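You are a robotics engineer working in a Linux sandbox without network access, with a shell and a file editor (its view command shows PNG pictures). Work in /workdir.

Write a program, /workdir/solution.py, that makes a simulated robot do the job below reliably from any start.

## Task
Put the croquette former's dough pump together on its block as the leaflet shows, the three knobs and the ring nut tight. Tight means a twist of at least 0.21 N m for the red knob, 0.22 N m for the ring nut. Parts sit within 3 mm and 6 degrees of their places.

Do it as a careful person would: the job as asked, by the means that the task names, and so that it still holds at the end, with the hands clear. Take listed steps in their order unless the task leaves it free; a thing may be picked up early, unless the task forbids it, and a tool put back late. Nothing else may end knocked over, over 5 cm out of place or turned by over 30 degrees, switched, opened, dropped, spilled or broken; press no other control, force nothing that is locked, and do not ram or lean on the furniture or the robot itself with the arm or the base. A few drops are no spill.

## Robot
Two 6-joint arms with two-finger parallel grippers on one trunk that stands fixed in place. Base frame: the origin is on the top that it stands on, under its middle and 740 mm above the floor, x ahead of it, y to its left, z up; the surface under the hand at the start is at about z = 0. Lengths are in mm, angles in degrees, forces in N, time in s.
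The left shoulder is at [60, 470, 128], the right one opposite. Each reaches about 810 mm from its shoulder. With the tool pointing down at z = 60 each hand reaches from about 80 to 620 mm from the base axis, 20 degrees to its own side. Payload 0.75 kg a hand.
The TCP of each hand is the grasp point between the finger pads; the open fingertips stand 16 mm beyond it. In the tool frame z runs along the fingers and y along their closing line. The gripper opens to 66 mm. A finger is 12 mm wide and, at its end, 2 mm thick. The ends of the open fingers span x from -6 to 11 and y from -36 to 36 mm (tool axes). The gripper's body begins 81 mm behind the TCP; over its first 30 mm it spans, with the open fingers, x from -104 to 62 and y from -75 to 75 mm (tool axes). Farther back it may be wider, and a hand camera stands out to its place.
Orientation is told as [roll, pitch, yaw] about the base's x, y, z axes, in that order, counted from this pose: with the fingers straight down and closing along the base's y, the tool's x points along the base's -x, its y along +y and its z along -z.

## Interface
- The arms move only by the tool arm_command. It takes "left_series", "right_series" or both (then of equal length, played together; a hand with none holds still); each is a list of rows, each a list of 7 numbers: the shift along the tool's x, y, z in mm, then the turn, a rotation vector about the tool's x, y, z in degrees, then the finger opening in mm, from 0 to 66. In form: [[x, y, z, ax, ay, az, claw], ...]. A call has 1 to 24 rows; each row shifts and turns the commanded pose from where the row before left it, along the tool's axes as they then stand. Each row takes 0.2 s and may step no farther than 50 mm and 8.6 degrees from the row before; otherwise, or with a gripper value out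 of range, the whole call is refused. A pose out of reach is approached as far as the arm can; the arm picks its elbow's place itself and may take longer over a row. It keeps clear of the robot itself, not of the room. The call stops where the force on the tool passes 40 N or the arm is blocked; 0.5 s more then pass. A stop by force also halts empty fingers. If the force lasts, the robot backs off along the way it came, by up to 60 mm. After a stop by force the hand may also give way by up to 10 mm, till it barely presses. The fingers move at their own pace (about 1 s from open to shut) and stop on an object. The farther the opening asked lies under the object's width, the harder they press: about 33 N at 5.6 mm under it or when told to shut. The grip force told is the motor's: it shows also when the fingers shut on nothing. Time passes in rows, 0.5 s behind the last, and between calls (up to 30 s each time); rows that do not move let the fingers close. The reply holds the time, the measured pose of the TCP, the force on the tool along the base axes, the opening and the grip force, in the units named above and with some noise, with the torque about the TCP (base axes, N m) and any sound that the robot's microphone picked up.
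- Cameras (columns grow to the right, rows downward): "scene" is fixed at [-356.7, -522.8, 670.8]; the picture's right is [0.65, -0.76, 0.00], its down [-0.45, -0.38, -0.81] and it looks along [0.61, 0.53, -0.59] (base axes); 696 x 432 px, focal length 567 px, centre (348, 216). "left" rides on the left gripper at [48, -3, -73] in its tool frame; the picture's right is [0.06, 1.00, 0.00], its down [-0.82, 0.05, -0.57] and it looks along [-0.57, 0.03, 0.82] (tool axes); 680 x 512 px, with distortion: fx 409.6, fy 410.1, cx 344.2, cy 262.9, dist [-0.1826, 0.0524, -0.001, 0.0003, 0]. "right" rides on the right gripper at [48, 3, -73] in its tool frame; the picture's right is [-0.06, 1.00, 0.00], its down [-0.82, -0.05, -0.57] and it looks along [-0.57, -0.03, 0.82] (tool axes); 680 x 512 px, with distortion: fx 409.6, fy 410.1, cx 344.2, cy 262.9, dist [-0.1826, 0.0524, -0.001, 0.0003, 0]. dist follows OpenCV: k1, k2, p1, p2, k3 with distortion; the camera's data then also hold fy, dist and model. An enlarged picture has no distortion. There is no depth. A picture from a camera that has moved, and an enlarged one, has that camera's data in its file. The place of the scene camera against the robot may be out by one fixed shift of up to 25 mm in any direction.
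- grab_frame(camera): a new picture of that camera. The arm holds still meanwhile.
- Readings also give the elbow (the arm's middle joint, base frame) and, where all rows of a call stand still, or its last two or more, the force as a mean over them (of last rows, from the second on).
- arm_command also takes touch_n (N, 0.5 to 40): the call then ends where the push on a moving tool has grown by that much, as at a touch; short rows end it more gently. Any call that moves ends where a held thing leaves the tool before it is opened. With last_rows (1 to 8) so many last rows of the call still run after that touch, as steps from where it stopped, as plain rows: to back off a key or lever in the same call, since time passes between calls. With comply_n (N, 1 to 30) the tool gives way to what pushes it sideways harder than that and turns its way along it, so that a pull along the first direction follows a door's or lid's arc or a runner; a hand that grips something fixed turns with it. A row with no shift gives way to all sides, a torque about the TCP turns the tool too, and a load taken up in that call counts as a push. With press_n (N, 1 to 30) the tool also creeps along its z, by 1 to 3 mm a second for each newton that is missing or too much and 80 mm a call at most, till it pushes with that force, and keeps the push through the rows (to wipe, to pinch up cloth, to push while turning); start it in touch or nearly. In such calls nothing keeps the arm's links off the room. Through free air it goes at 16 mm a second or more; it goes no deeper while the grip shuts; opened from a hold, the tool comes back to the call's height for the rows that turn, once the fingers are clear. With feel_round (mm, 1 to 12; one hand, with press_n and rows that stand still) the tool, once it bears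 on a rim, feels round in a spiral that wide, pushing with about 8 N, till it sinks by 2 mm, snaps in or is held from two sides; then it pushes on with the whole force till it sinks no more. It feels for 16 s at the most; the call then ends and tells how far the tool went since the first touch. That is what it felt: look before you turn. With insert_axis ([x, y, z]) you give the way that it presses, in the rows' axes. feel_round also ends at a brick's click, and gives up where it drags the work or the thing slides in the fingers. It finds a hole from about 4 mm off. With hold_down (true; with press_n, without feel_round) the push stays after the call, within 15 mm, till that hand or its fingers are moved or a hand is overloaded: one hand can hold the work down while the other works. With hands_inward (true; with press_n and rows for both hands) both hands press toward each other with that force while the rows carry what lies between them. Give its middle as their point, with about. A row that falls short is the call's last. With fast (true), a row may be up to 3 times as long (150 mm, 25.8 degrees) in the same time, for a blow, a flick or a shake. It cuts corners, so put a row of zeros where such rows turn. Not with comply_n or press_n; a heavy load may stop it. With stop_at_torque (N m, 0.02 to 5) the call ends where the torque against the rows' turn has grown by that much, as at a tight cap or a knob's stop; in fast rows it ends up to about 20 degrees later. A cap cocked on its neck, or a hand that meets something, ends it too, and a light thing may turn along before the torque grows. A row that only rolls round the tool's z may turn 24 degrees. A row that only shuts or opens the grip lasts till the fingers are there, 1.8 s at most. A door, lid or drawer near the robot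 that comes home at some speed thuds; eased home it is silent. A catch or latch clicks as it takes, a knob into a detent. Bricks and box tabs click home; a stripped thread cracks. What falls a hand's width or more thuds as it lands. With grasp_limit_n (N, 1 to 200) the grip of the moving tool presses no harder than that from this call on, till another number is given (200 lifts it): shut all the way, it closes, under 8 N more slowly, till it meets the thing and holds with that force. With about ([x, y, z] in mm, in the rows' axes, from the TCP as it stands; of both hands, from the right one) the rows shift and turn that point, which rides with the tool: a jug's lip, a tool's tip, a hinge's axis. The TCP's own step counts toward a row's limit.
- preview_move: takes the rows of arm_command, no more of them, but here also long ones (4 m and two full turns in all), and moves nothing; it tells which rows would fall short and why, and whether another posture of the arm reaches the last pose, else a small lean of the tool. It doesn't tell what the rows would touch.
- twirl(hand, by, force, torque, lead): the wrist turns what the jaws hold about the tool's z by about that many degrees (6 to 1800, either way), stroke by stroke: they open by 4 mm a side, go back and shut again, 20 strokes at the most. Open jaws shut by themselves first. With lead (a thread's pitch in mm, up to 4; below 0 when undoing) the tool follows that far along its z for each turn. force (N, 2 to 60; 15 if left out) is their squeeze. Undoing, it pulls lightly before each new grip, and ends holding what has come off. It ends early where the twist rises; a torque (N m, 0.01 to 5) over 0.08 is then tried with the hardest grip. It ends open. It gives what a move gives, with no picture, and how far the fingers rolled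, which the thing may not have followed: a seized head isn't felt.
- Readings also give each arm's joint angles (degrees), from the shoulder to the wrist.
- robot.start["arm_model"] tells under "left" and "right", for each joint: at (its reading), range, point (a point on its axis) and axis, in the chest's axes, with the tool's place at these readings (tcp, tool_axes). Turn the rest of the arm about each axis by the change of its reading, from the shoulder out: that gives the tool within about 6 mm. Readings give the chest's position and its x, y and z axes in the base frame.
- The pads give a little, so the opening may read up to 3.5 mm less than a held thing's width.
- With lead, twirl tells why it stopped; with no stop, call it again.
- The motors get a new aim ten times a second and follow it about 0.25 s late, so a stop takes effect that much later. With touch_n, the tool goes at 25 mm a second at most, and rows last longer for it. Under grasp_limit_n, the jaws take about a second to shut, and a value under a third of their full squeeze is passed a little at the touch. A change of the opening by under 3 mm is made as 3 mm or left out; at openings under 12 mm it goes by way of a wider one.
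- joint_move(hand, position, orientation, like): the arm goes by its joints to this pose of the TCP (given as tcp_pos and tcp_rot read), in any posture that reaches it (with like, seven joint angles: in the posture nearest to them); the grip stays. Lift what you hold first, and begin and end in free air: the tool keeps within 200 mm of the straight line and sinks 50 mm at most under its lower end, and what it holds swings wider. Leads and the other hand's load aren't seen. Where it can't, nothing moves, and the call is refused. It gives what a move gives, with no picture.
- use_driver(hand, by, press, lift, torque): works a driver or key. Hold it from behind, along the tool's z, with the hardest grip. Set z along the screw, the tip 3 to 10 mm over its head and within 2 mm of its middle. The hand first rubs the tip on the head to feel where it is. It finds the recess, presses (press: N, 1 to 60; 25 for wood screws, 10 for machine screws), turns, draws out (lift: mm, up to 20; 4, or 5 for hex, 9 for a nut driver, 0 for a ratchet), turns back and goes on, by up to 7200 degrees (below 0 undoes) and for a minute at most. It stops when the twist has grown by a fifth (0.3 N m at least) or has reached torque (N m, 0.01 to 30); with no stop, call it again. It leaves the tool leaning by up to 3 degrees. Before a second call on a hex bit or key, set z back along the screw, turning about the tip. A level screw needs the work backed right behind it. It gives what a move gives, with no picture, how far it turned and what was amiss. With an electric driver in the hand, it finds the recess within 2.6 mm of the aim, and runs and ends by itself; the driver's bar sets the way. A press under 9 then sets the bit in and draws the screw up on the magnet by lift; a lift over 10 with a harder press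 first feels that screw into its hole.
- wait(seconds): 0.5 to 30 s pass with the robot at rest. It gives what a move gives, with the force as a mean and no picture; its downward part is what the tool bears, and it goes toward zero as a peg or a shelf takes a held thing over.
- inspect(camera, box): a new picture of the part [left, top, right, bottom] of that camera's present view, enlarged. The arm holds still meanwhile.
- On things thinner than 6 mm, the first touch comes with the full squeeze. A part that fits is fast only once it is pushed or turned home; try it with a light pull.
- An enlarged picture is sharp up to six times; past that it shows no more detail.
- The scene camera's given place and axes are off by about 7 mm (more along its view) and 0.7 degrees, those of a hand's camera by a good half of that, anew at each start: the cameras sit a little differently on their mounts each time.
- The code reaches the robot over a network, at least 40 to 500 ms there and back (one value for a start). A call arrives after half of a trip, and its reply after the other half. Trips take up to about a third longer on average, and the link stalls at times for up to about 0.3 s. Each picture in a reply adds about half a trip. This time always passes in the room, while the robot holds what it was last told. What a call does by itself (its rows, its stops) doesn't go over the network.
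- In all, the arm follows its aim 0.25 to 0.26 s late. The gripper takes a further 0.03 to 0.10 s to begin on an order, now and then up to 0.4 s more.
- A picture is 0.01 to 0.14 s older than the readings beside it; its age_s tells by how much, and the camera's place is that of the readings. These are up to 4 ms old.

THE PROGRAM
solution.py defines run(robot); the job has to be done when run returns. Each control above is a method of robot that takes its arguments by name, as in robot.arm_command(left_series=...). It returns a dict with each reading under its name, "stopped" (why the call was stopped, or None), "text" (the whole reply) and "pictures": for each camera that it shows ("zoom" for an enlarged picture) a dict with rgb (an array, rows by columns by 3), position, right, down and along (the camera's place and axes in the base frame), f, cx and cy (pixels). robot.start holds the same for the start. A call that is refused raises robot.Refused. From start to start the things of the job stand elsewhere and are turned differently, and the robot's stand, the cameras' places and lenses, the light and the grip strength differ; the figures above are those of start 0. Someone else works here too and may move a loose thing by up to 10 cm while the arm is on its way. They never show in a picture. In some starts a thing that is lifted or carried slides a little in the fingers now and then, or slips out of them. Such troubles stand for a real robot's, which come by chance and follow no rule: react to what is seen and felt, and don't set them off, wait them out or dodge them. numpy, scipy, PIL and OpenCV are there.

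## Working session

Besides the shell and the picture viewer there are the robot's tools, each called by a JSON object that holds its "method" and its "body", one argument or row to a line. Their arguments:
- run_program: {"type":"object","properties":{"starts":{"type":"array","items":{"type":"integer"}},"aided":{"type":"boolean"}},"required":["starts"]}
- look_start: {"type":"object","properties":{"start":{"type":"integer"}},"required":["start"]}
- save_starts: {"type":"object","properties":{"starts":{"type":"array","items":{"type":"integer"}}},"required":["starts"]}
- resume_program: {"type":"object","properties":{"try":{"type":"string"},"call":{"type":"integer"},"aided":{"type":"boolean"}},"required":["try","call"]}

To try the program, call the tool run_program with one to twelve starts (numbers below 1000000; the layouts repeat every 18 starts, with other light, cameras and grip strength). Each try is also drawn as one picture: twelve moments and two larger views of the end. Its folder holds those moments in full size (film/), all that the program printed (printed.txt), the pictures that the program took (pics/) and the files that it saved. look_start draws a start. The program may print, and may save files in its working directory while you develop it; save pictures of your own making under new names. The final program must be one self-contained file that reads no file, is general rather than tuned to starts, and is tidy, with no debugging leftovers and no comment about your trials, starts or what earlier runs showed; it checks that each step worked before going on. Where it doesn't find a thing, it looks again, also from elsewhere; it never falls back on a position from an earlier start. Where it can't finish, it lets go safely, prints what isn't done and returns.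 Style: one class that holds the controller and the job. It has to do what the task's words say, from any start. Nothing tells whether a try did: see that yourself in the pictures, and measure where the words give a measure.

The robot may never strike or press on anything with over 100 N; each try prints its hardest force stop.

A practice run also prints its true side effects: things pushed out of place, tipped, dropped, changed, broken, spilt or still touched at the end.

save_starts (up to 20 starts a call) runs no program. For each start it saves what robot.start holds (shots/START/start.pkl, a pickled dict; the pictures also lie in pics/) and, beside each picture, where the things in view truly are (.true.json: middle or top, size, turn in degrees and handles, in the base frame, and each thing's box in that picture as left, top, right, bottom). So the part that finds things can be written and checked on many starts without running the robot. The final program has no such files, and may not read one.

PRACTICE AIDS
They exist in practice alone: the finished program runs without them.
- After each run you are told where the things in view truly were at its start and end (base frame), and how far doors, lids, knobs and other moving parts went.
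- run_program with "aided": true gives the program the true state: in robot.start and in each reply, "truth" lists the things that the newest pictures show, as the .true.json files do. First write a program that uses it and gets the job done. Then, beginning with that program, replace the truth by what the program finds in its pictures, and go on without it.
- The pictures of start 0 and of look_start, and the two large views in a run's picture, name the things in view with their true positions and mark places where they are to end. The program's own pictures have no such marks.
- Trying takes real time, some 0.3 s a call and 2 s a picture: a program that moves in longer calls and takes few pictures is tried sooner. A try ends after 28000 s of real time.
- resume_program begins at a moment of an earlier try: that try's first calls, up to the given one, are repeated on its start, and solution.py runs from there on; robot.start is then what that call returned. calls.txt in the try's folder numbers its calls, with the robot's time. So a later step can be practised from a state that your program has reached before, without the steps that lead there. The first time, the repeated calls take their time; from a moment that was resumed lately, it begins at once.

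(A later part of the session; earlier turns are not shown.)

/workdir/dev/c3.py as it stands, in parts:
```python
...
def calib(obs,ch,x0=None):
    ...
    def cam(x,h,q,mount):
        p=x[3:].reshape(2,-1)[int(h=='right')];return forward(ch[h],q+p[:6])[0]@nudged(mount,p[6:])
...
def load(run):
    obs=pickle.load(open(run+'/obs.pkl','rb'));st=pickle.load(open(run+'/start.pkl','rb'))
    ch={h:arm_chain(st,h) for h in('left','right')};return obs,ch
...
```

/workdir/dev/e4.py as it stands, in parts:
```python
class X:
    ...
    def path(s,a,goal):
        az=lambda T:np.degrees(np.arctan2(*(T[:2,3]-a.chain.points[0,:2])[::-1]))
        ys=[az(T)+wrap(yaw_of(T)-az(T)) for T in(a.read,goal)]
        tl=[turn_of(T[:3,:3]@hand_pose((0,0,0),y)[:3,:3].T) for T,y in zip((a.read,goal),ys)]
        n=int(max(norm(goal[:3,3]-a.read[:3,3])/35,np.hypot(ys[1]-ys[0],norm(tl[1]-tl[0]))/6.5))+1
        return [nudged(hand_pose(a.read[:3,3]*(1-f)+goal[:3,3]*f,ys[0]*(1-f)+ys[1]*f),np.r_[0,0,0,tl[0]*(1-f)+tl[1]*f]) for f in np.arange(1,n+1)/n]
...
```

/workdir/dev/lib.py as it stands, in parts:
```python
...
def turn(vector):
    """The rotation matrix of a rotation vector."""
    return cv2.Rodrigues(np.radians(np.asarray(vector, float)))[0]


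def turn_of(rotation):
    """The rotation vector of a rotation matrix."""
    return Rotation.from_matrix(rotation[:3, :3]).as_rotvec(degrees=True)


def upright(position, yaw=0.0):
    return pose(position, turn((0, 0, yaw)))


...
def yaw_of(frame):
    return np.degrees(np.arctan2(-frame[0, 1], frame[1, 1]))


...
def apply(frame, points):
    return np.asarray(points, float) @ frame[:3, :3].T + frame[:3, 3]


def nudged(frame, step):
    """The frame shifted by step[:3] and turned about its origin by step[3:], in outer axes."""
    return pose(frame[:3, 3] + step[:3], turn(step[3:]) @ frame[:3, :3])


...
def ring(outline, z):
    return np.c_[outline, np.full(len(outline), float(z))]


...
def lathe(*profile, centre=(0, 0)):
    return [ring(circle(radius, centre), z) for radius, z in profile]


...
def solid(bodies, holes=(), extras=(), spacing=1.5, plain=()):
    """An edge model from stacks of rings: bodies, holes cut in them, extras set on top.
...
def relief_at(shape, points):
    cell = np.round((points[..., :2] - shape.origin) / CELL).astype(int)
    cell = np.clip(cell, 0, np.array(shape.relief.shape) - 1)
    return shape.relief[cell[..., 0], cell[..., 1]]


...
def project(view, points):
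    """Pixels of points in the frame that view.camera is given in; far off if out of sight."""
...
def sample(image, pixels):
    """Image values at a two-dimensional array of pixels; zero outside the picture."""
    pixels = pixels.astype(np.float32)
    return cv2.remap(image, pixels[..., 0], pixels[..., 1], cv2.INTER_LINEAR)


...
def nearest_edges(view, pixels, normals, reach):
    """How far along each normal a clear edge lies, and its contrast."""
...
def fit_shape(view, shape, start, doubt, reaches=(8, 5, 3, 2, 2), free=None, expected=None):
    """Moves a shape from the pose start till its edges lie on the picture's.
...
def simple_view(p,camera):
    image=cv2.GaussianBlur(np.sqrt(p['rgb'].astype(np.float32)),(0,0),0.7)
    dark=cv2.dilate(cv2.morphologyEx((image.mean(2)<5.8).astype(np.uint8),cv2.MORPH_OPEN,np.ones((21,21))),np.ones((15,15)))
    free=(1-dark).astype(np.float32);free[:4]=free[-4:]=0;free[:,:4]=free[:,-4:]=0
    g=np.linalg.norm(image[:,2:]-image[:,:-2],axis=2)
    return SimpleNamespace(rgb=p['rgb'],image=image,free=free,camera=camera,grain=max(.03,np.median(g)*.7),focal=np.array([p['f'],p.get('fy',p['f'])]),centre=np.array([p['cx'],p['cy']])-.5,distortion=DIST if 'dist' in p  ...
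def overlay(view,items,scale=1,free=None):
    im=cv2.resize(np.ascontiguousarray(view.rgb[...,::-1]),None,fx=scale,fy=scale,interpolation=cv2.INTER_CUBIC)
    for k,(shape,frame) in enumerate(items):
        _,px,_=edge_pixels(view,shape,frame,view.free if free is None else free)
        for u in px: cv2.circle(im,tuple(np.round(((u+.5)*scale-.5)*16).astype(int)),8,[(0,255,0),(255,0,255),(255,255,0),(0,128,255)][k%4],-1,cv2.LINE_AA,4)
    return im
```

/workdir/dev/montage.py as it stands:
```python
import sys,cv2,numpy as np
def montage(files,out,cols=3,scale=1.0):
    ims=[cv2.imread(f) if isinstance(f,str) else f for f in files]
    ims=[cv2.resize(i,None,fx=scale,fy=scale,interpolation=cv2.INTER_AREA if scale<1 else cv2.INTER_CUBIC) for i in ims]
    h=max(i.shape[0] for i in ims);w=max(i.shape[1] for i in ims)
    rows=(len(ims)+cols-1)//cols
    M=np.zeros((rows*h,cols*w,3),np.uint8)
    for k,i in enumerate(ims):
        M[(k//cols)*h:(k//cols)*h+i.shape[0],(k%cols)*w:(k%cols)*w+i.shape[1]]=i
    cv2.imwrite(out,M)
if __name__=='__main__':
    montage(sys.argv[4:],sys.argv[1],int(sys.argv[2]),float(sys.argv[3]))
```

```bash
cd /workdir; cat > dev/p1.py <<'E'
from lib import *
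from c3 import *
from montage import montage
run='runs/005_start3';obs,ch=load(run);x,E,cam=calib(obs,ch)
def getview(fn):
    d=pickle.load(open(fn,'rb'));v=simple_view(d['pic'],cam(d['hand'],d['q'],d['mount']));v.truth=d['truth']
    v.free[8:-8,8:-8]=1;return v
def gear_outline(r0,w0,r1,w1,r2,w2):
    pts=[]
    a0=np.arcsin(w0/r0)
    for k in range(8):
        R=turn((0,0,45*k))[:2,:2]
        t=[(r0*np.cos(a0),-w0),(r1,-w1),(r2,-w2),(r2,w2),(r1,w1),(r0*np.cos(a0),w0),(r0*np.cos(np.pi/8),r0*np.sin(np.pi/8))]
        pts+=list(np.array(t)@R.T)
    return np.array(pts)
def lobes(r,a,b=0):
    t=np.arange(72)*np.pi/36;return np.c_[np.cos(t),np.sin(t)]*(r+a*np.cos(6*t)+b*np.cos(12*t))[:,None]
def paramfit(name,build,P,views,starts,fixed=(),reaches=(10,8,6,4,3,3,2),out=None):
    P=dict(P);keys=[k for k in P if k not in fixed];frames=list(starts);P0=dict(P)
    def stacks(P):
        b,h=build(SimpleNamespace(**P));return b,h
    def items(P):
        b,h=stacks(P);rings=[r for s in b+h for r in s]
        return rings,[(sum(len(t) for t in b[:i])+j) for i,s in enumerate(b) for j in range(len(s)-1)]
    for reach in reaches:
        b,h=stacks(P);S=solid(b,h,spacing=.8);rings,walls=items(P);M=[]
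        off=np.cumsum([0]+[len(r) for r in rings]);V=np.vstack(rings)
        for v,F in zip(views,frames):
            eye=apply(inv(F),v.camera[:3,3]);I=[]
            for o,r in zip(off,rings):
                n=len(r)
                for i in range(n):
                    m=max(1,int(norm(r[i]-r[(i+1)%n])/1.))
                    I+=[(o+i,o+(i+1)%n,(k+.5)/m) for k in range(m)]
            for w in walls:
                lo,hi=rings[w],rings[w+1];nr=np.cross(np.roll(lo,-1,0)-lo,hi-lo);fc=(nr*(eye-lo)).sum(1)>0
                m=int(abs(hi[0,2]-lo[0,2])/.7)
                for i in np.flatnonzero(fc!=np.roll(fc,1)): I+=[(off[w]+i,off[w+1]+i,(k+.5)/m) for k in range(m)]
            I=np.array(I);a,c,f=I[:,0].astype(int),I[:,1].astype(int),I[:,2:]
            X=V[a]*(1-f)+V[c]*f;ray=eye-X;ray/=norm(ray,axis=1)[:,None];path=X[:,None]+ray[:,None]*np.arange(1,80,.5)[:,None]
            ok=(relief_at(S,path)<=np.maximum(path[...,2],0)).all(1)
            px=project(v,apply(F,X));t=project(v,apply(F,X+(V[c]-V[a])*.01))-px;t/=norm(t,axis=1)[:,None]+1e-12;n=np.c_[-t[:,1],t[:,0]]
            o,s=nearest_edges(v,px,n,reach);ok&=(s>2.5*v.grain)&(sample(v.free,px[None])[0]>.9)
            M.append((a[ok],c[ok],f[ok],(px+n*o[:,None])[ok],n[ok]))
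        def res(x):
            Q=dict(P);Q.update(zip(keys,x));V=np.vstack(items(Q)[0]);r=[];pr=[]
            for v,F,(a,c,f,px,n),d in zip(views,frames,M,x[len(keys):].reshape(-1,6)):
                G=nudged(F,d);e=((project(v,apply(G,V[a]*(1-f)+V[c]*f))-px)*n).sum(1);r.append(e/np.sqrt(np.sqrt(1+(e/(.3*reach))**2)*np.sqrt(1+(e/(.3*reach))**2)))
                t=turn_of(G@inv(upright((0,0,0),yaw_of(G))));pr+=[G[2,3]/.08,t[0]/.03,t[1]/.03,d[5]*.1]
            return np.r_[np.concatenate(r),pr,(x[:len(keys)]-[P0[k] for k in keys])*.3]
        s=least_squares(res,np.r_[[P[k] for k in keys],np.zeros(6*len(views))],max_nfev=8,diff_step=None,x_scale='jac')
        P.update(zip(keys,s.x));frames=[nudged(F,d) for F,d in zip(frames,s.x[len(keys):].reshape(-1,6))]
    print(name,{k:round(float(v),2) for k,v in P.items()},'med',np.median(np.abs(s.fun)).round(2),[F[:3,3].round(1).tolist()+[round(yaw_of(F),1)] for F in frames])
    b,h=stacks(P);S=solid(b,h,spacing=.8)
    return [overlay(v,[(S,F)])[40:470,120:560] for v,F in zip(views,frames)]
def start_for(v,name,S,yaws=(0,),z0=0):
    cs=[np.array(t['centre']) for t in v.truth if t['name']==name];c=min(cs,key=lambda c:norm(project(v,c)-(340,256)))
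    fs=[fit_shape(v,S,upright((*c[:2],z0),y),(4,4,.3,.1,.1,10),(20,14,8,5,3)) for y in yaws];return max(fs,key=lambda f:f.count).frame
if __name__=='__main__':
    ims=[]
    def do(name,short,build,P,hand,fixed=(),yaws=(0,),z0=0):
        vs=[getview(f) for f in sorted(glob.glob(f'{run}/{hand}_{short}?.pkl'))];b,h=build(SimpleNamespace(**P));S=solid(b,h,spacing=.8)
        vs=[v for v in vs if any(t['name']==name and norm(project(v,np.array(t['centre']))-(340,256))<150 for t in v.truth)]
        r=paramfit(short,build,P,vs,[start_for(v,name,S,yaws,z0) for v in vs],fixed);ims.extend([r[0],r[-1]])
    do('filling tube','tube',lambda p:([lathe((p.rf,0),(p.rf,p.zf)),lathe((p.r,p.zf),(p.r,p.zc),(p.rt,p.h))],[lathe((p.ri,5),(p.ri,p.h))]),dict(rf=13,zf=4,r=4.5,zc=45,rt=3.7,h=48,ri=3.1),'left')
    do('dough nozzle','nozzle',lambda p:([lathe((p.rs,0),(p.rs,p.z0)),lathe((p.rf,p.z0),(p.rf,p.z1)),lathe((p.r,p.z1),(p.r,p.zc),(p.rt,p.h))],[lathe((p.ri,0),(p.ri,p.h))]),dict(rs=13,z0=5,z1=8,rf=18,r=12,zc=24,rt=9,h=36,ri=6.8),'right')
    do('nozzle seal','seal',lambda p:([lathe((p.r,0),(p.r,p.h))],[lathe((p.ri,0),(p.ri,p.zc),(p.rc,p.h))]),dict(r=12.5,h=5,ri=5.6,zc=4,rc=6.6),'right')
    do('pump gear','gear',lambda p:([[ring(gear_outline(p.r0,p.w0,p.r1,p.w1,p.r2,p.w2),0),ring(gear_outline(p.r0,p.w0,p.r1,p.w1,p.r2,p.w2),p.zc),ring(gear_outline(p.r0,p.w0-p.c,p.r1,p.w1-p.c,p.r2-p.c2,p.w2*.4),p.zt)],lathe((p.rh,p.zt),(p.rh,p.h))],[lathe((p.ri,0),(p.ri,30.8),(p.rc,p.h))]),dict(r0=15.3,w0=3.5,r1=19.5,w1=3.5,r2=24.5,w2=1.3,zc=15.5,zt=17,c=.8,c2=.8,rh=10.5,h=32,ri=5.4,rc=6.5),'right',yaws=range(0,45,9))
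    do('red knob','knob',lambda p:([lathe((p.rn,0),(p.rn,p.z0)),[ring(lobes(p.r,p.a,p.b),p.z0),ring(lobes(p.r,p.a,p.b),p.z1),ring(lobes(p.r-p.c,p.a,p.b),p.h)]],[]),dict(rn=8,z0=10,r=14.6,a=1.2,b=0.01,z1=21,c=1.2,h=23),'left',yaws=range(0,60,10))
    montage(ims,'view/a.png',4)
E
time python3 dev/p1.py | sed 's/np.float64//g'
```

```text
tube {'rf': 13.12, 'zf': 4.69, 'r': 5.0, 'zc': 45.51, 'rt': 3.4, 'h': 47.07, 'ri': 3.4} med 0.29 [[416.3, 366.0, 0.0, (-9.1)], [415.9, 365.8, -0.0, (-2.8)]]
nozzle {'rs': 12.95, 'z0': 5.54, 'z1': 5.55, 'rf': 18.56, 'r': 12.21, 'zc': 24.73, 'rt': 9.69, 'h': 34.95, 'ri': 7.01} med 0.23 [[390.6, -294.4, 0.0, (3.7)], [391.5, -294.6, -0.0, (-3.1)], [391.8, -293.7, -0.0, (27.7)]]
seal {'r': 12.72, 'h': 4.93, 'ri': 5.96, 'zc': 3.76, 'rc': 6.79} med 0.1 [[458.5, -59.4, 0.0, (-3.6)], [457.8, -59.9, -0.0, (-27.3)]]
gear {'r0': 15.06, 'w0': 3.67, 'r1': 20.25, 'w1': 3.19, 'r2': 24.62, 'w2': 1.36, 'zc': 14.71, 'zt': 16.24, 'c': 1.12, 'c2': 1.06, 'rh': 11.17, 'h': 30.91, 'ri': 5.53, 'rc': 6.53} med 0.14 [[202.3, -203.8, -0.1, (39.1)], [203.2, -203.6, 0.1, (39.1)], [203.1, -202.4, 0.1, (39.1)]]
knob {'rn': 8.0, 'z0': 9.67, 'r': 15.02, 'a': 1.1, 'b': -0.01, 'z1': 19.28, 'c': 1.42, 'h': 21.46} med 0.23 [[395.1, 60.6, 0.0, (34.2)], [395.4, 59.6, -0.0, (34.0)]]
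real	0m8.710s
user	0m13.172s
sys	0m0.099s
```

View /workdir/view/a.png

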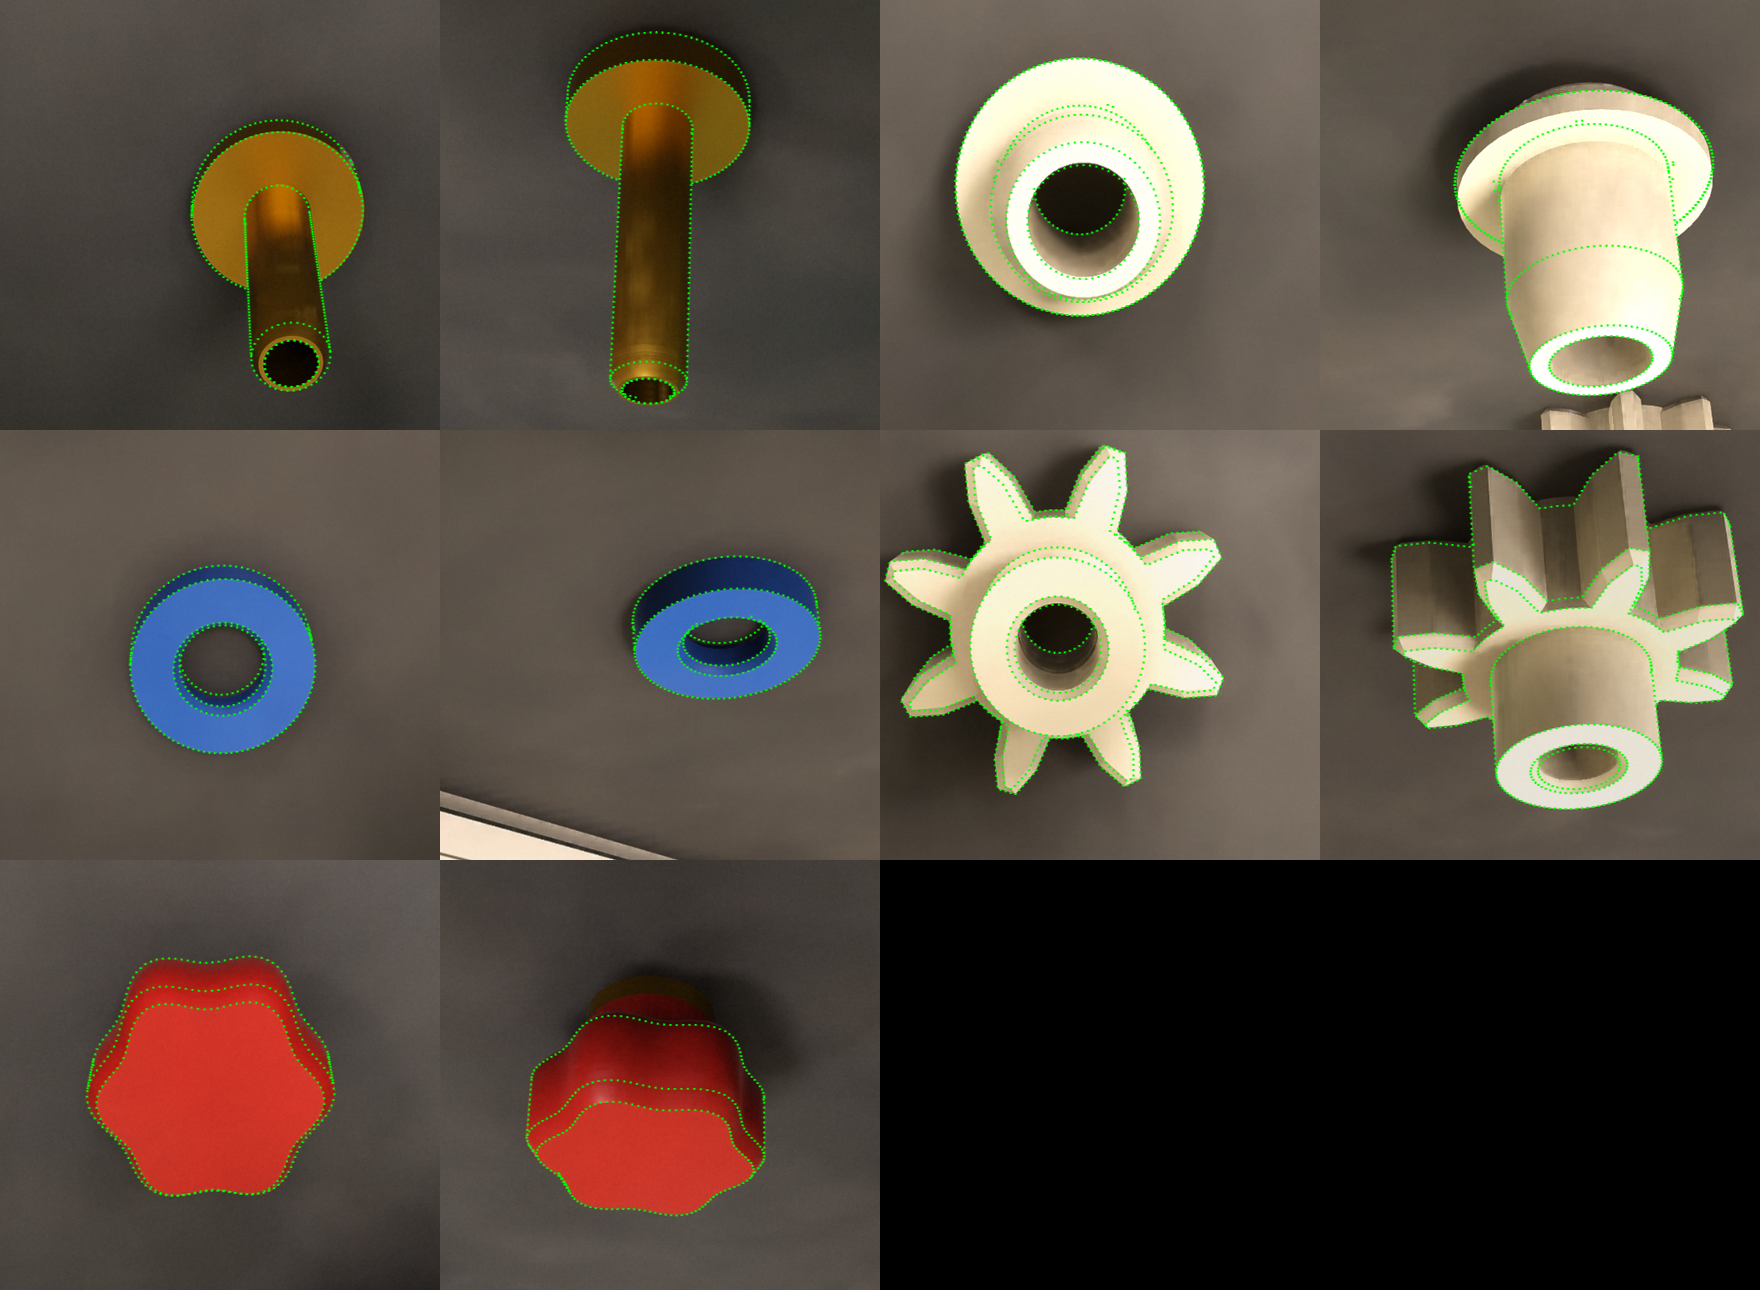

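```bash
cd /workdir; ls; ls src dev runs; cat dev/mk.sh; wc -l src/*.py dev/*.py
```

```text
dev
pics
runs
shots
solution.py
src
start0
view
dev:
a1.py
a2.py
ba0.py
ba1.pkl
ba1.py
base.py
c1.py
c2.py
c3.py
cams0.pkl
dbg.py
e1.py
e2.py
e3.py
e4.py
kin.py
lib.py
mk.sh
montage.py
p1.py
rect.py
show.py
t1.py
vis0.py

runs:
002_start0
003_start0
004_start0
004_start3
005_start3

src:
00_head.py
10_geom.py
20_shapes.py
30_models.py
40_vision.py
50_kin.py
#!/bin/bash
cd /workdir; cat src/[0-9]*.py dev/dbg.py > dev/lib.py
   15 src/00_head.py
   59 src/10_geom.py
   92 src/20_shapes.py
   22 src/30_models.py
  124 src/40_vision.py
   51 src/50_kin.py
   20 dev/a1.py
   20 dev/a2.py
   35 dev/ba0.py
   69 dev/ba1.py
   40 dev/base.py
   14 dev/c1.py
   28 dev/c2.py
   39 dev/c3.py
   17 dev/dbg.py
   16 dev/e1.py
   28 dev/e2.py
   25 dev/e3.py
   84 dev/e4.py
   33 dev/kin.py
  380 dev/lib.py
   12 dev/montage.py
   70 dev/p1.py
   19 dev/rect.py
    3 dev/show.py
   13 dev/t1.py
   45 dev/vis0.py
 1373 total
```

```bash
cd /workdir; cat src/00_head.py src/10_geom.py src/20_shapes.py src/30_models.py
```

```text
"""Puts the croquette former's dough pump together with two arms and their hand cameras.

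Lengths are in mm and angles in degrees. A pose is a 4 x 4 matrix. The motors' readings are
only roughly where the hands are, so each arm is calibrated against the pump block, and every
grasp and insertion is aimed by fitting edge models of the parts to a fresh picture.
"""
from functools import lru_cache
from types import SimpleNamespace

import cv2
import numpy as np
from numpy.linalg import inv, norm
from scipy.optimize import least_squares
from scipy.spatial.transform import Rotation


# ---------------------------------------------------------------- poses

FINGERS_DOWN = np.diag([-1.0, 1.0, -1.0])


def pose(position=(0, 0, 0), rotation=np.eye(3)):
    matrix = np.eye(4)
    matrix[:3, :3], matrix[:3, 3] = rotation, position
    return matrix


def turn(vector):
    """The rotation matrix of a rotation vector."""
    return cv2.Rodrigues(np.radians(np.asarray(vector, float)))[0]


def turn_of(rotation):
    """The rotation vector of a rotation matrix."""
    return Rotation.from_matrix(rotation[:3, :3]).as_rotvec(degrees=True)


def upright(position, yaw=0.0):
    return pose(position, turn((0, 0, yaw)))


def hand_pose(position, yaw, pitch=0.0):
    """A tool pose with the fingers down; the hand camera looks toward the yaw."""
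    return pose(position, turn((0, 0, yaw)) @ turn((0, pitch, 0)) @ FINGERS_DOWN)


def yaw_of(frame):
    return np.degrees(np.arctan2(-frame[0, 1], frame[1, 1]))


def tilt_of(frame):
    return np.degrees(np.arccos(min(1.0, abs(frame[2, 2]))))


def wrap(angle, period=360.0):
    return (angle + period / 2) % period - period / 2


def apply(frame, points):
    return np.asarray(points, float) @ frame[:3, :3].T + frame[:3, 3]


def nudged(frame, step):
    """The frame shifted by step[:3] and turned about its origin by step[3:], in outer axes."""
    return pose(frame[:3, 3] + step[:3], turn(step[3:]) @ frame[:3, :3])


def step_between(start, end):
    return np.r_[end[:3, 3] - start[:3, 3], turn_of(end[:3, :3] @ start[:3, :3].T)]


def lifted(frame, height):
    return pose(frame[:3, 3] + (0, 0, height), frame[:3, :3])


# ---------------------------------------------------------------- shapes

CELL = 0.25


def circle(radius, centre=(0, 0), corners=48):
    angle = np.arange(corners) * 2 * np.pi / corners
    return np.c_[np.cos(angle), np.sin(angle)] * radius + centre


def rectangle(x0, x1, y0, y1):
    return np.array([(x0, y0), (x1, y0), (x1, y1), (x0, y1)], float)


def hull(*outlines):
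    return cv2.convexHull(np.vstack(outlines).astype(np.float32))[:, 0].astype(float)


def ring(outline, z):
    return np.c_[outline, np.full(len(outline), float(z))]


def prism(outline, *heights):
    return [ring(outline, z) for z in heights]


def lathe(*profile, centre=(0, 0)):
    return [ring(circle(radius, centre), z) for radius, z in profile]


def along_lines(starts, ends, spacing):
    """Evenly spaced points on a chain of straight lines, each with the line's direction."""
    lengths = norm(ends - starts, axis=1) + 1e-9
    reached = np.cumsum(lengths)
    count = max(2, int(round(reached[-1] / spacing)))
    at = (np.arange(count) + 0.5) * reached[-1] / count
    line = np.searchsorted(reached, at)
    direction = (ends - starts)[line] / lengths[line, None]
    return np.c_[ends[line] - direction * (reached[line] - at)[:, None], direction]


def solid(bodies, holes=(), extras=(), spacing=1.5, plain=()):
    """An edge model from stacks of rings: bodies, holes cut in them, extras set on top.

    The rings of a stack rise; its rims are edges, apart from those listed in plain.
    """
    stacks = [*bodies, *holes, *extras]
    corners = np.vstack([r for stack in stacks for r in stack])
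    origin = corners[:, :2].min(0) - 2
    relief = np.zeros(((corners[:, :2].max(0) + 2 - origin) / CELL).astype(int), np.float32)
    for group, is_hole in ((bodies, False), (holes, True), (extras, False)):
        for stack in group:
            layer = np.full_like(relief, 1e3 if is_hole else 0)
            levels = [low + (high - low) * part for low, high in zip(stack, stack[1:])
                      for part in np.linspace(0, 1, 9)]
            for level in levels[::-1] if is_hole else levels:
                cells = np.round((level[:, 1::-1] - origin[::-1]) / CELL * 16).astype(np.int32)
                cv2.fillPoly(layer, [cells], float(level[0, 2]), shift=4)
            relief = np.minimum(relief, layer) if is_hole else np.maximum(relief, layer)
    rims = np.vstack([along_lines(r, np.roll(r, -1, 0), spacing) for stack in stacks
                      for r in stack if not any(r is other for other in plain)])
    shape = SimpleNamespace(origin=origin, spacing=spacing, height=corners[:, 2].max(),
                            relief=cv2.erode(relief, np.ones((3, 3), np.uint8)),
                            walls=[w for stack in (*bodies, *extras) for w in zip(stack, stack[1:])])
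    across = np.c_[rims[:, 4], -rims[:, 3], np.zeros(len(rims))]
    sides = [relief_at(shape, rims[:, :3] + side * across) for side in (-0.8, 0.8)]
    shape.rims = rims[np.abs(sides[0] - sides[1]) > 0.2]
    return shape


def relief_at(shape, points):
    cell = np.round((points[..., :2] - shape.origin) / CELL).astype(int)
    cell = np.clip(cell, 0, np.array(shape.relief.shape) - 1)
    return shape.relief[cell[..., 0], cell[..., 1]]


def edges_seen(shape, eye):
    """The rims and outlines of a shape that an eye in its frame sees: points and directions."""
    edges = [shape.rims]
    for low, high in shape.walls:
        normal = np.cross(np.roll(low, -1, 0) - low, high - low)
        facing = np.einsum('ij,ij->i', normal, eye - low) > 0
        if high[0, 2] - low[0, 2] > 2 * shape.spacing:
            edges += [along_lines(low[i:i + 1], high[i:i + 1], shape.spacing)
                      for i in np.flatnonzero(facing != np.roll(facing, 1))]
    edges = np.vstack(edges)
    ray = eye - edges[:, :3]
    ray /= norm(ray, axis=1)[:, None]
    path = edges[:, None, :3] + ray[:, None] * np.arange(1.0, 1.6 * shape.height + 2, 0.7)[:, None]
    return edges[(relief_at(shape, path) <= np.maximum(path[..., 2], 0)).all(1)]


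BORES = np.array([(0, -20.5), (0, 20.5)])
STUDS = np.array([(50.0, 0.0), (-48.0, 68.0), (-48.0, -68.0)])
OUTLET = np.array([38.0, -75.0])
POCKET_Z, BLOCK_Z, STUD_Z, OUTLET_Z = 20.0, 38.0, 55.0, 64.0
PUMP_OUTLINE = hull(*(circle(17, stud) for stud in STUDS), [(-74.1, 0), (21.5, 49.4), (21.5, -49.4)])


def block_shape():
    plate = prism(rectangle(-83.7, 75.9, -104.7, 104.7), 0, 3.2)
    body = prism(PUMP_OUTLINE, 3.2, BLOCK_Z)
    lug = prism(hull(circle(21, OUTLET), [(0, -55.6), (34, -31)]), 3.2, BLOCK_Z)
    pockets = [prism(circle(25.8, bore), POCKET_Z, BLOCK_Z) for bore in BORES]
    pockets.append(prism(rectangle(-54.2, 32, -6.15, 6.15), POCKET_Z, BLOCK_Z))
    bores = [prism(circle(5.25, bore), 4, POCKET_Z) for bore in BORES]
    studs = [lathe((4, BLOCK_Z), (4, STUD_Z - 1), (3, STUD_Z), centre=stud) for stud in STUDS]
    outlet = lathe((18.65, BLOCK_Z), (18.65, OUTLET_Z), centre=OUTLET)
    mouth = lathe((13.4, OUTLET_Z - 18), (13.4, OUTLET_Z - 1), (14.4, OUTLET_Z), centre=OUTLET)
    plain = [stack[0] for stack in (plate, body, lug, mouth, *pockets, *bores, *studs)]
    return solid([plate, body, lug, outlet], [*pockets, *bores, mouth], studs, 2.0,
                 plain + [mouth[1], *(stud[1] for stud in studs)])
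```

```bash
cd /workdir; cat src/40_vision.py src/50_kin.py dev/dbg.py
```

```text
# ---------------------------------------------------------------- pictures

def project(view, points):
    """Pixels of points in the frame that view.camera is given in; far off if out of sight."""
    local = (points - view.camera[:3, 3]) @ view.camera[:3, :3]
    depth = np.maximum(local[..., 2], 1e-3)
    x, y = local[..., 0] / depth, local[..., 1] / depth
    r2 = np.minimum(x * x + y * y, 2.5)
    k1, k2, p1, p2, k3 = view.distortion
    gain = 1 + r2 * (k1 + r2 * (k2 + r2 * k3))
    bent = np.stack([x * gain + 2 * p1 * x * y + p2 * (r2 + 2 * x * x),
                     y * gain + 2 * p2 * x * y + p1 * (r2 + 2 * y * y)], -1)
    return np.clip(bent * view.focal + view.centre, -3000, 3000)


def on_level(view, pixels, z):
    """Where the sight lines through pixels meet the level at height z."""
    flat = (np.asarray(pixels, float).reshape(-1, 1, 2) - view.centre) / view.focal
    flat = cv2.undistortPoints(flat, np.eye(3), view.distortion)[:, 0]
    ray = np.c_[flat, np.ones(len(flat))] @ view.camera[:3, :3].T
    eye = view.camera[:3, 3]
    return eye + ray * ((z - eye[2]) / np.minimum(ray[:, 2:], -1e-3))


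def sample(image, pixels):
    """Image values at a two-dimensional array of pixels; zero outside the picture."""
    pixels = pixels.astype(np.float32)
    return cv2.remap(image, pixels[..., 0], pixels[..., 1], cv2.INTER_LINEAR)


def edge_pixels(view, shape, frame, free):
    """The shape's edges that show in the free part of the picture, with pixels and normals."""
    edges = edges_seen(shape, apply(inv(frame), view.camera[:3, 3]))
    pixels = project(view, apply(frame, edges[:, :3]))
    run = project(view, apply(frame, edges[:, :3] + edges[:, 3:])) - pixels
    length = norm(run, axis=1)
    keep = (sample(free, pixels[None])[0] > 0.99) & (length > 0.3 * np.median(length))
    normals = np.c_[-run[keep, 1], run[keep, 0]] / length[keep, None]
    return edges[keep, :3], pixels[keep], normals


def nearest_edges(view, pixels, normals, reach):
    """How far along each normal a clear edge lies, and its contrast."""
    offsets = np.arange(-reach - 1, reach + 1.01, 0.5)
    line = pixels[:, None] + offsets[:, None] * normals[:, None]
    beside = normals[:, None, ::-1] * (1.5, -1.5)
    profile = sum(sample(view.image, line + side * beside) for side in (-1, 0, 1)) / 3
    slope = norm(profile[:, 2:] - profile[:, :-2], axis=2)
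    before, middle, after = slope[:, :-2], slope[:, 1:-1], slope[:, 2:]
    offsets = offsets[2:-2]
    peaks = middle * (middle > before) * (middle >= after)
    best = (np.sqrt(peaks) * np.exp(-(offsets / reach) ** 2)).argmax(1)
    at = np.arange(len(pixels)), best
    bend = np.minimum(before[at] - 2 * middle[at] + after[at], -1e-6)
    return offsets[best] + np.clip(0.25 * (before[at] - after[at]) / bend, -0.5, 0.5), peaks[at]


def fit_shape(view, shape, start, doubt, reaches=(8, 5, 3, 2, 2), free=None, expected=None):
    """Moves a shape from the pose start till its edges lie on the picture's.

    doubt holds how far the pose may be from expected: along and about the outer axes.
    """
    free = view.free if free is None else free
    expected = start if expected is None else expected
    prior = np.diag(1 / np.asarray(doubt, float) ** 2)
    fit = SimpleNamespace(frame=start, support=0.0, count=0, information=prior)
    for reach in reaches:
        points, pixels, normals = edge_pixels(view, shape, fit.frame, free)
        if len(points) < 12:
            return SimpleNamespace(frame=start, support=0.0, count=0, information=prior)
        offsets, contrast = nearest_edges(view, pixels, normals, reach)
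        found = pixels + normals * offsets[:, None]
        trust = np.clip(contrast / view.grain - 1, 0, 3) / 3

        def misfit(frame):
            return np.einsum('ij,ij->i', project(view, apply(frame, points)) - found, normals)

        for _ in range(3):
            error = misfit(fit.frame)
            slopes = np.stack([misfit(nudged(fit.frame, step)) - error for step in 0.01 * np.eye(6)], 1) / 0.01
            weight = trust / (1 + (error / (0.3 * reach)) ** 2) / max(1.0, 0.5 * reach) ** 2
            fit.information = slopes.T @ (slopes * weight[:, None])
            pull = slopes.T @ (weight * error) + prior @ step_between(expected, fit.frame)
            fit.frame = nudged(fit.frame, -np.linalg.solve(fit.information + prior, pull))
        agree = (np.abs(misfit(fit.frame)) < 1.0) & (trust > 0.3)
        fit.support, fit.count = agree.mean(), int(agree.sum())
    return fit


def edge_field(image, grain, blur):
    """Edge directions as doubled angles, so that light and dark sides count alike."""
    gx, gy = (cv2.Sobel(image, -1, *order, scale=1 / 8) for order in ((1, 0), (0, 1)))
    field = np.dstack([(gx * gx - gy * gy).sum(2), 2 * (gx * gy).sum(2)])
    field /= norm(field, axis=2, keepdims=True) + (2 * grain) ** 2
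    return cv2.GaussianBlur(field, (0, 0), blur)


def edge_pattern(pixels, normals, size):
    pattern = np.zeros((*size, 2), np.float32)
    doubled = np.c_[normals[:, 0] ** 2 - normals[:, 1] ** 2, 2 * normals[:, 0] * normals[:, 1]]
    np.add.at(pattern, tuple(np.round(pixels[:, ::-1]).astype(int).T), doubled)
    return pattern


def search_level(view, shape, z, area, yaws, cell=2.0):
    """Likely poses of a shape whose rims at height z lie somewhere in an area of the table."""
    rims = shape.rims[np.abs(shape.rims[:, 2] - z) < 0.1]
    half = int(norm(rims[:, :2], axis=1).max() / cell) + 2
    xs, ys = (np.arange(low - half * cell, high + half * cell, cell) for low, high in area)
    grid = np.dstack([*np.meshgrid(xs, ys), np.full((len(ys), len(xs)), z)])
    pixels = project(view, grid)
    top = sample(cv2.GaussianBlur(view.image, (0, 0), 0.8), pixels)
    usable = cv2.erode(sample(view.free, pixels), np.ones((5, 5), np.uint8))
    field = edge_field(top, view.grain, 1.2) * usable[..., None]
    found = []
    for yaw in yaws:
        spin = turn((0, 0, yaw))[:2, :2]
        pattern = edge_pattern(rims[:, :2] @ spin.T / cell + half, (rims[:, 4:2:-1] * (1, -1)) @ spin.T,
                               (2 * half + 1,) * 2)
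        _, score, _, (column, row) = cv2.minMaxLoc(cv2.matchTemplate(field, pattern, cv2.TM_CCORR))
        found.append((score, upright((xs[column + half], ys[row + half], 0), yaw)))
    return [frame for _, frame in sorted(found, key=lambda entry: -entry[0])]


# ---------------------------------------------------------------- arms

JOINTS = [0, 1, 3, 4, 5, 6]
JOINT_PLAY = np.array([0.22, 0.7, 0.35, 0.15, 0.15, 0.33])


def read_pose(reply, hand):
    angles = Rotation.from_euler('xyz', reply[f'{hand}_tcp_rot'], degrees=True)
    return pose(reply[f'{hand}_tcp_pos'], angles.as_matrix() @ FINGERS_DOWN)


def picture_pose(picture):
    axes = np.c_[picture['right'], picture['down'], picture['along']]
    return pose(picture['position'], Rotation.from_matrix(axes).as_matrix())


def arm_chain(start, hand):
    """The joint axes and the tool of an arm at its first readings, in the base frame."""
    model = start['arm_model'][hand]
    chest = np.round(start['chest position'])
    axes = np.array(model['axis'])[JOINTS]
    tool = Rotation.from_matrix(np.transpose(model['tool_axes'])).as_matrix()
    return SimpleNamespace(at=np.array(model['at'])[JOINTS], limits=np.array(model['range'])[JOINTS],
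                           points=np.array(model['point'])[JOINTS] + chest,
                           axes=axes / norm(axes, axis=1)[:, None], tool=pose(model['tcp'] + chest, tool))


def forward(chain, angles):
    """The tool's pose at these joint angles, and the joints' points and axes."""
    frame, points, axes = np.eye(4), [], []
    for point, axis, angle in zip(chain.points, chain.axes, angles - chain.at):
        points.append(apply(frame, point))
        axes.append(frame[:3, :3] @ axis)
        spin = turn(axis * angle)
        frame = frame @ pose(point - spin @ point, spin)
    return frame @ chain.tool, np.array(points), np.array(axes)


def solve_angles(chain, goal, angles):
    """The joint angles near these that put the tool at the goal, or None."""
    angles = np.array(angles, float)
    for _ in range(40):
        tool, points, axes = forward(chain, angles)
        slopes = np.r_[np.radians(np.cross(axes, tool[:3, 3] - points).T), axes.T]
        step = np.linalg.lstsq(slopes, step_between(tool, goal), rcond=None)[0]
        angles += step * min(1.0, 12 / (np.abs(step).max() + 1e-9))
        if np.abs(step).max() < 2e-3:
            return angles
    return None

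import pickle,sys,glob,os
np.set_printoptions(precision=2,suppress=True,linewidth=170)
DIST=np.array([-0.1826,0.0524,-0.001,0.0003,0])
def read_pose(r,h): return pose(r[h+'_tcp_pos'],Rotation.from_euler('xyz',r[h+'_tcp_rot'],degrees=True).as_matrix()@FINGERS_DOWN)
def pic_pose(p): return pose(p['position'],Rotation.from_matrix(np.c_[p['right'],p['down'],p['along']]).as_matrix())
def simple_view(p,camera):
    image=cv2.GaussianBlur(np.sqrt(p['rgb'].astype(np.float32)),(0,0),0.7)
    dark=cv2.dilate(cv2.morphologyEx((image.mean(2)<5.8).astype(np.uint8),cv2.MORPH_OPEN,np.ones((21,21))),np.ones((15,15)))
    free=(1-dark).astype(np.float32);free[:4]=free[-4:]=0;free[:,:4]=free[:,-4:]=0
    g=np.linalg.norm(image[:,2:]-image[:,:-2],axis=2)
    return SimpleNamespace(rgb=p['rgb'],image=image,free=free,camera=camera,grain=max(.03,np.median(g)*.7),focal=np.array([p['f'],p.get('fy',p['f'])]),centre=np.array([p['cx'],p['cy']])-.5,distortion=DIST if 'dist' in p else np.zeros(5))
def overlay(view,items,scale=1,free=None):
    im=cv2.resize(np.ascontiguousarray(view.rgb[...,::-1]),None,fx=scale,fy=scale,interpolation=cv2.INTER_CUBIC)
    for k,(shape,frame) in enumerate(items):
        _,px,_=edge_pixels(view,shape,frame,view.free if free is None else free)
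        for u in px: cv2.circle(im,tuple(np.round(((u+.5)*scale-.5)*16).astype(int)),8,[(0,255,0),(255,0,255),(255,255,0),(0,128,255)][k%4],-1,cv2.LINE_AA,4)
    return im
```

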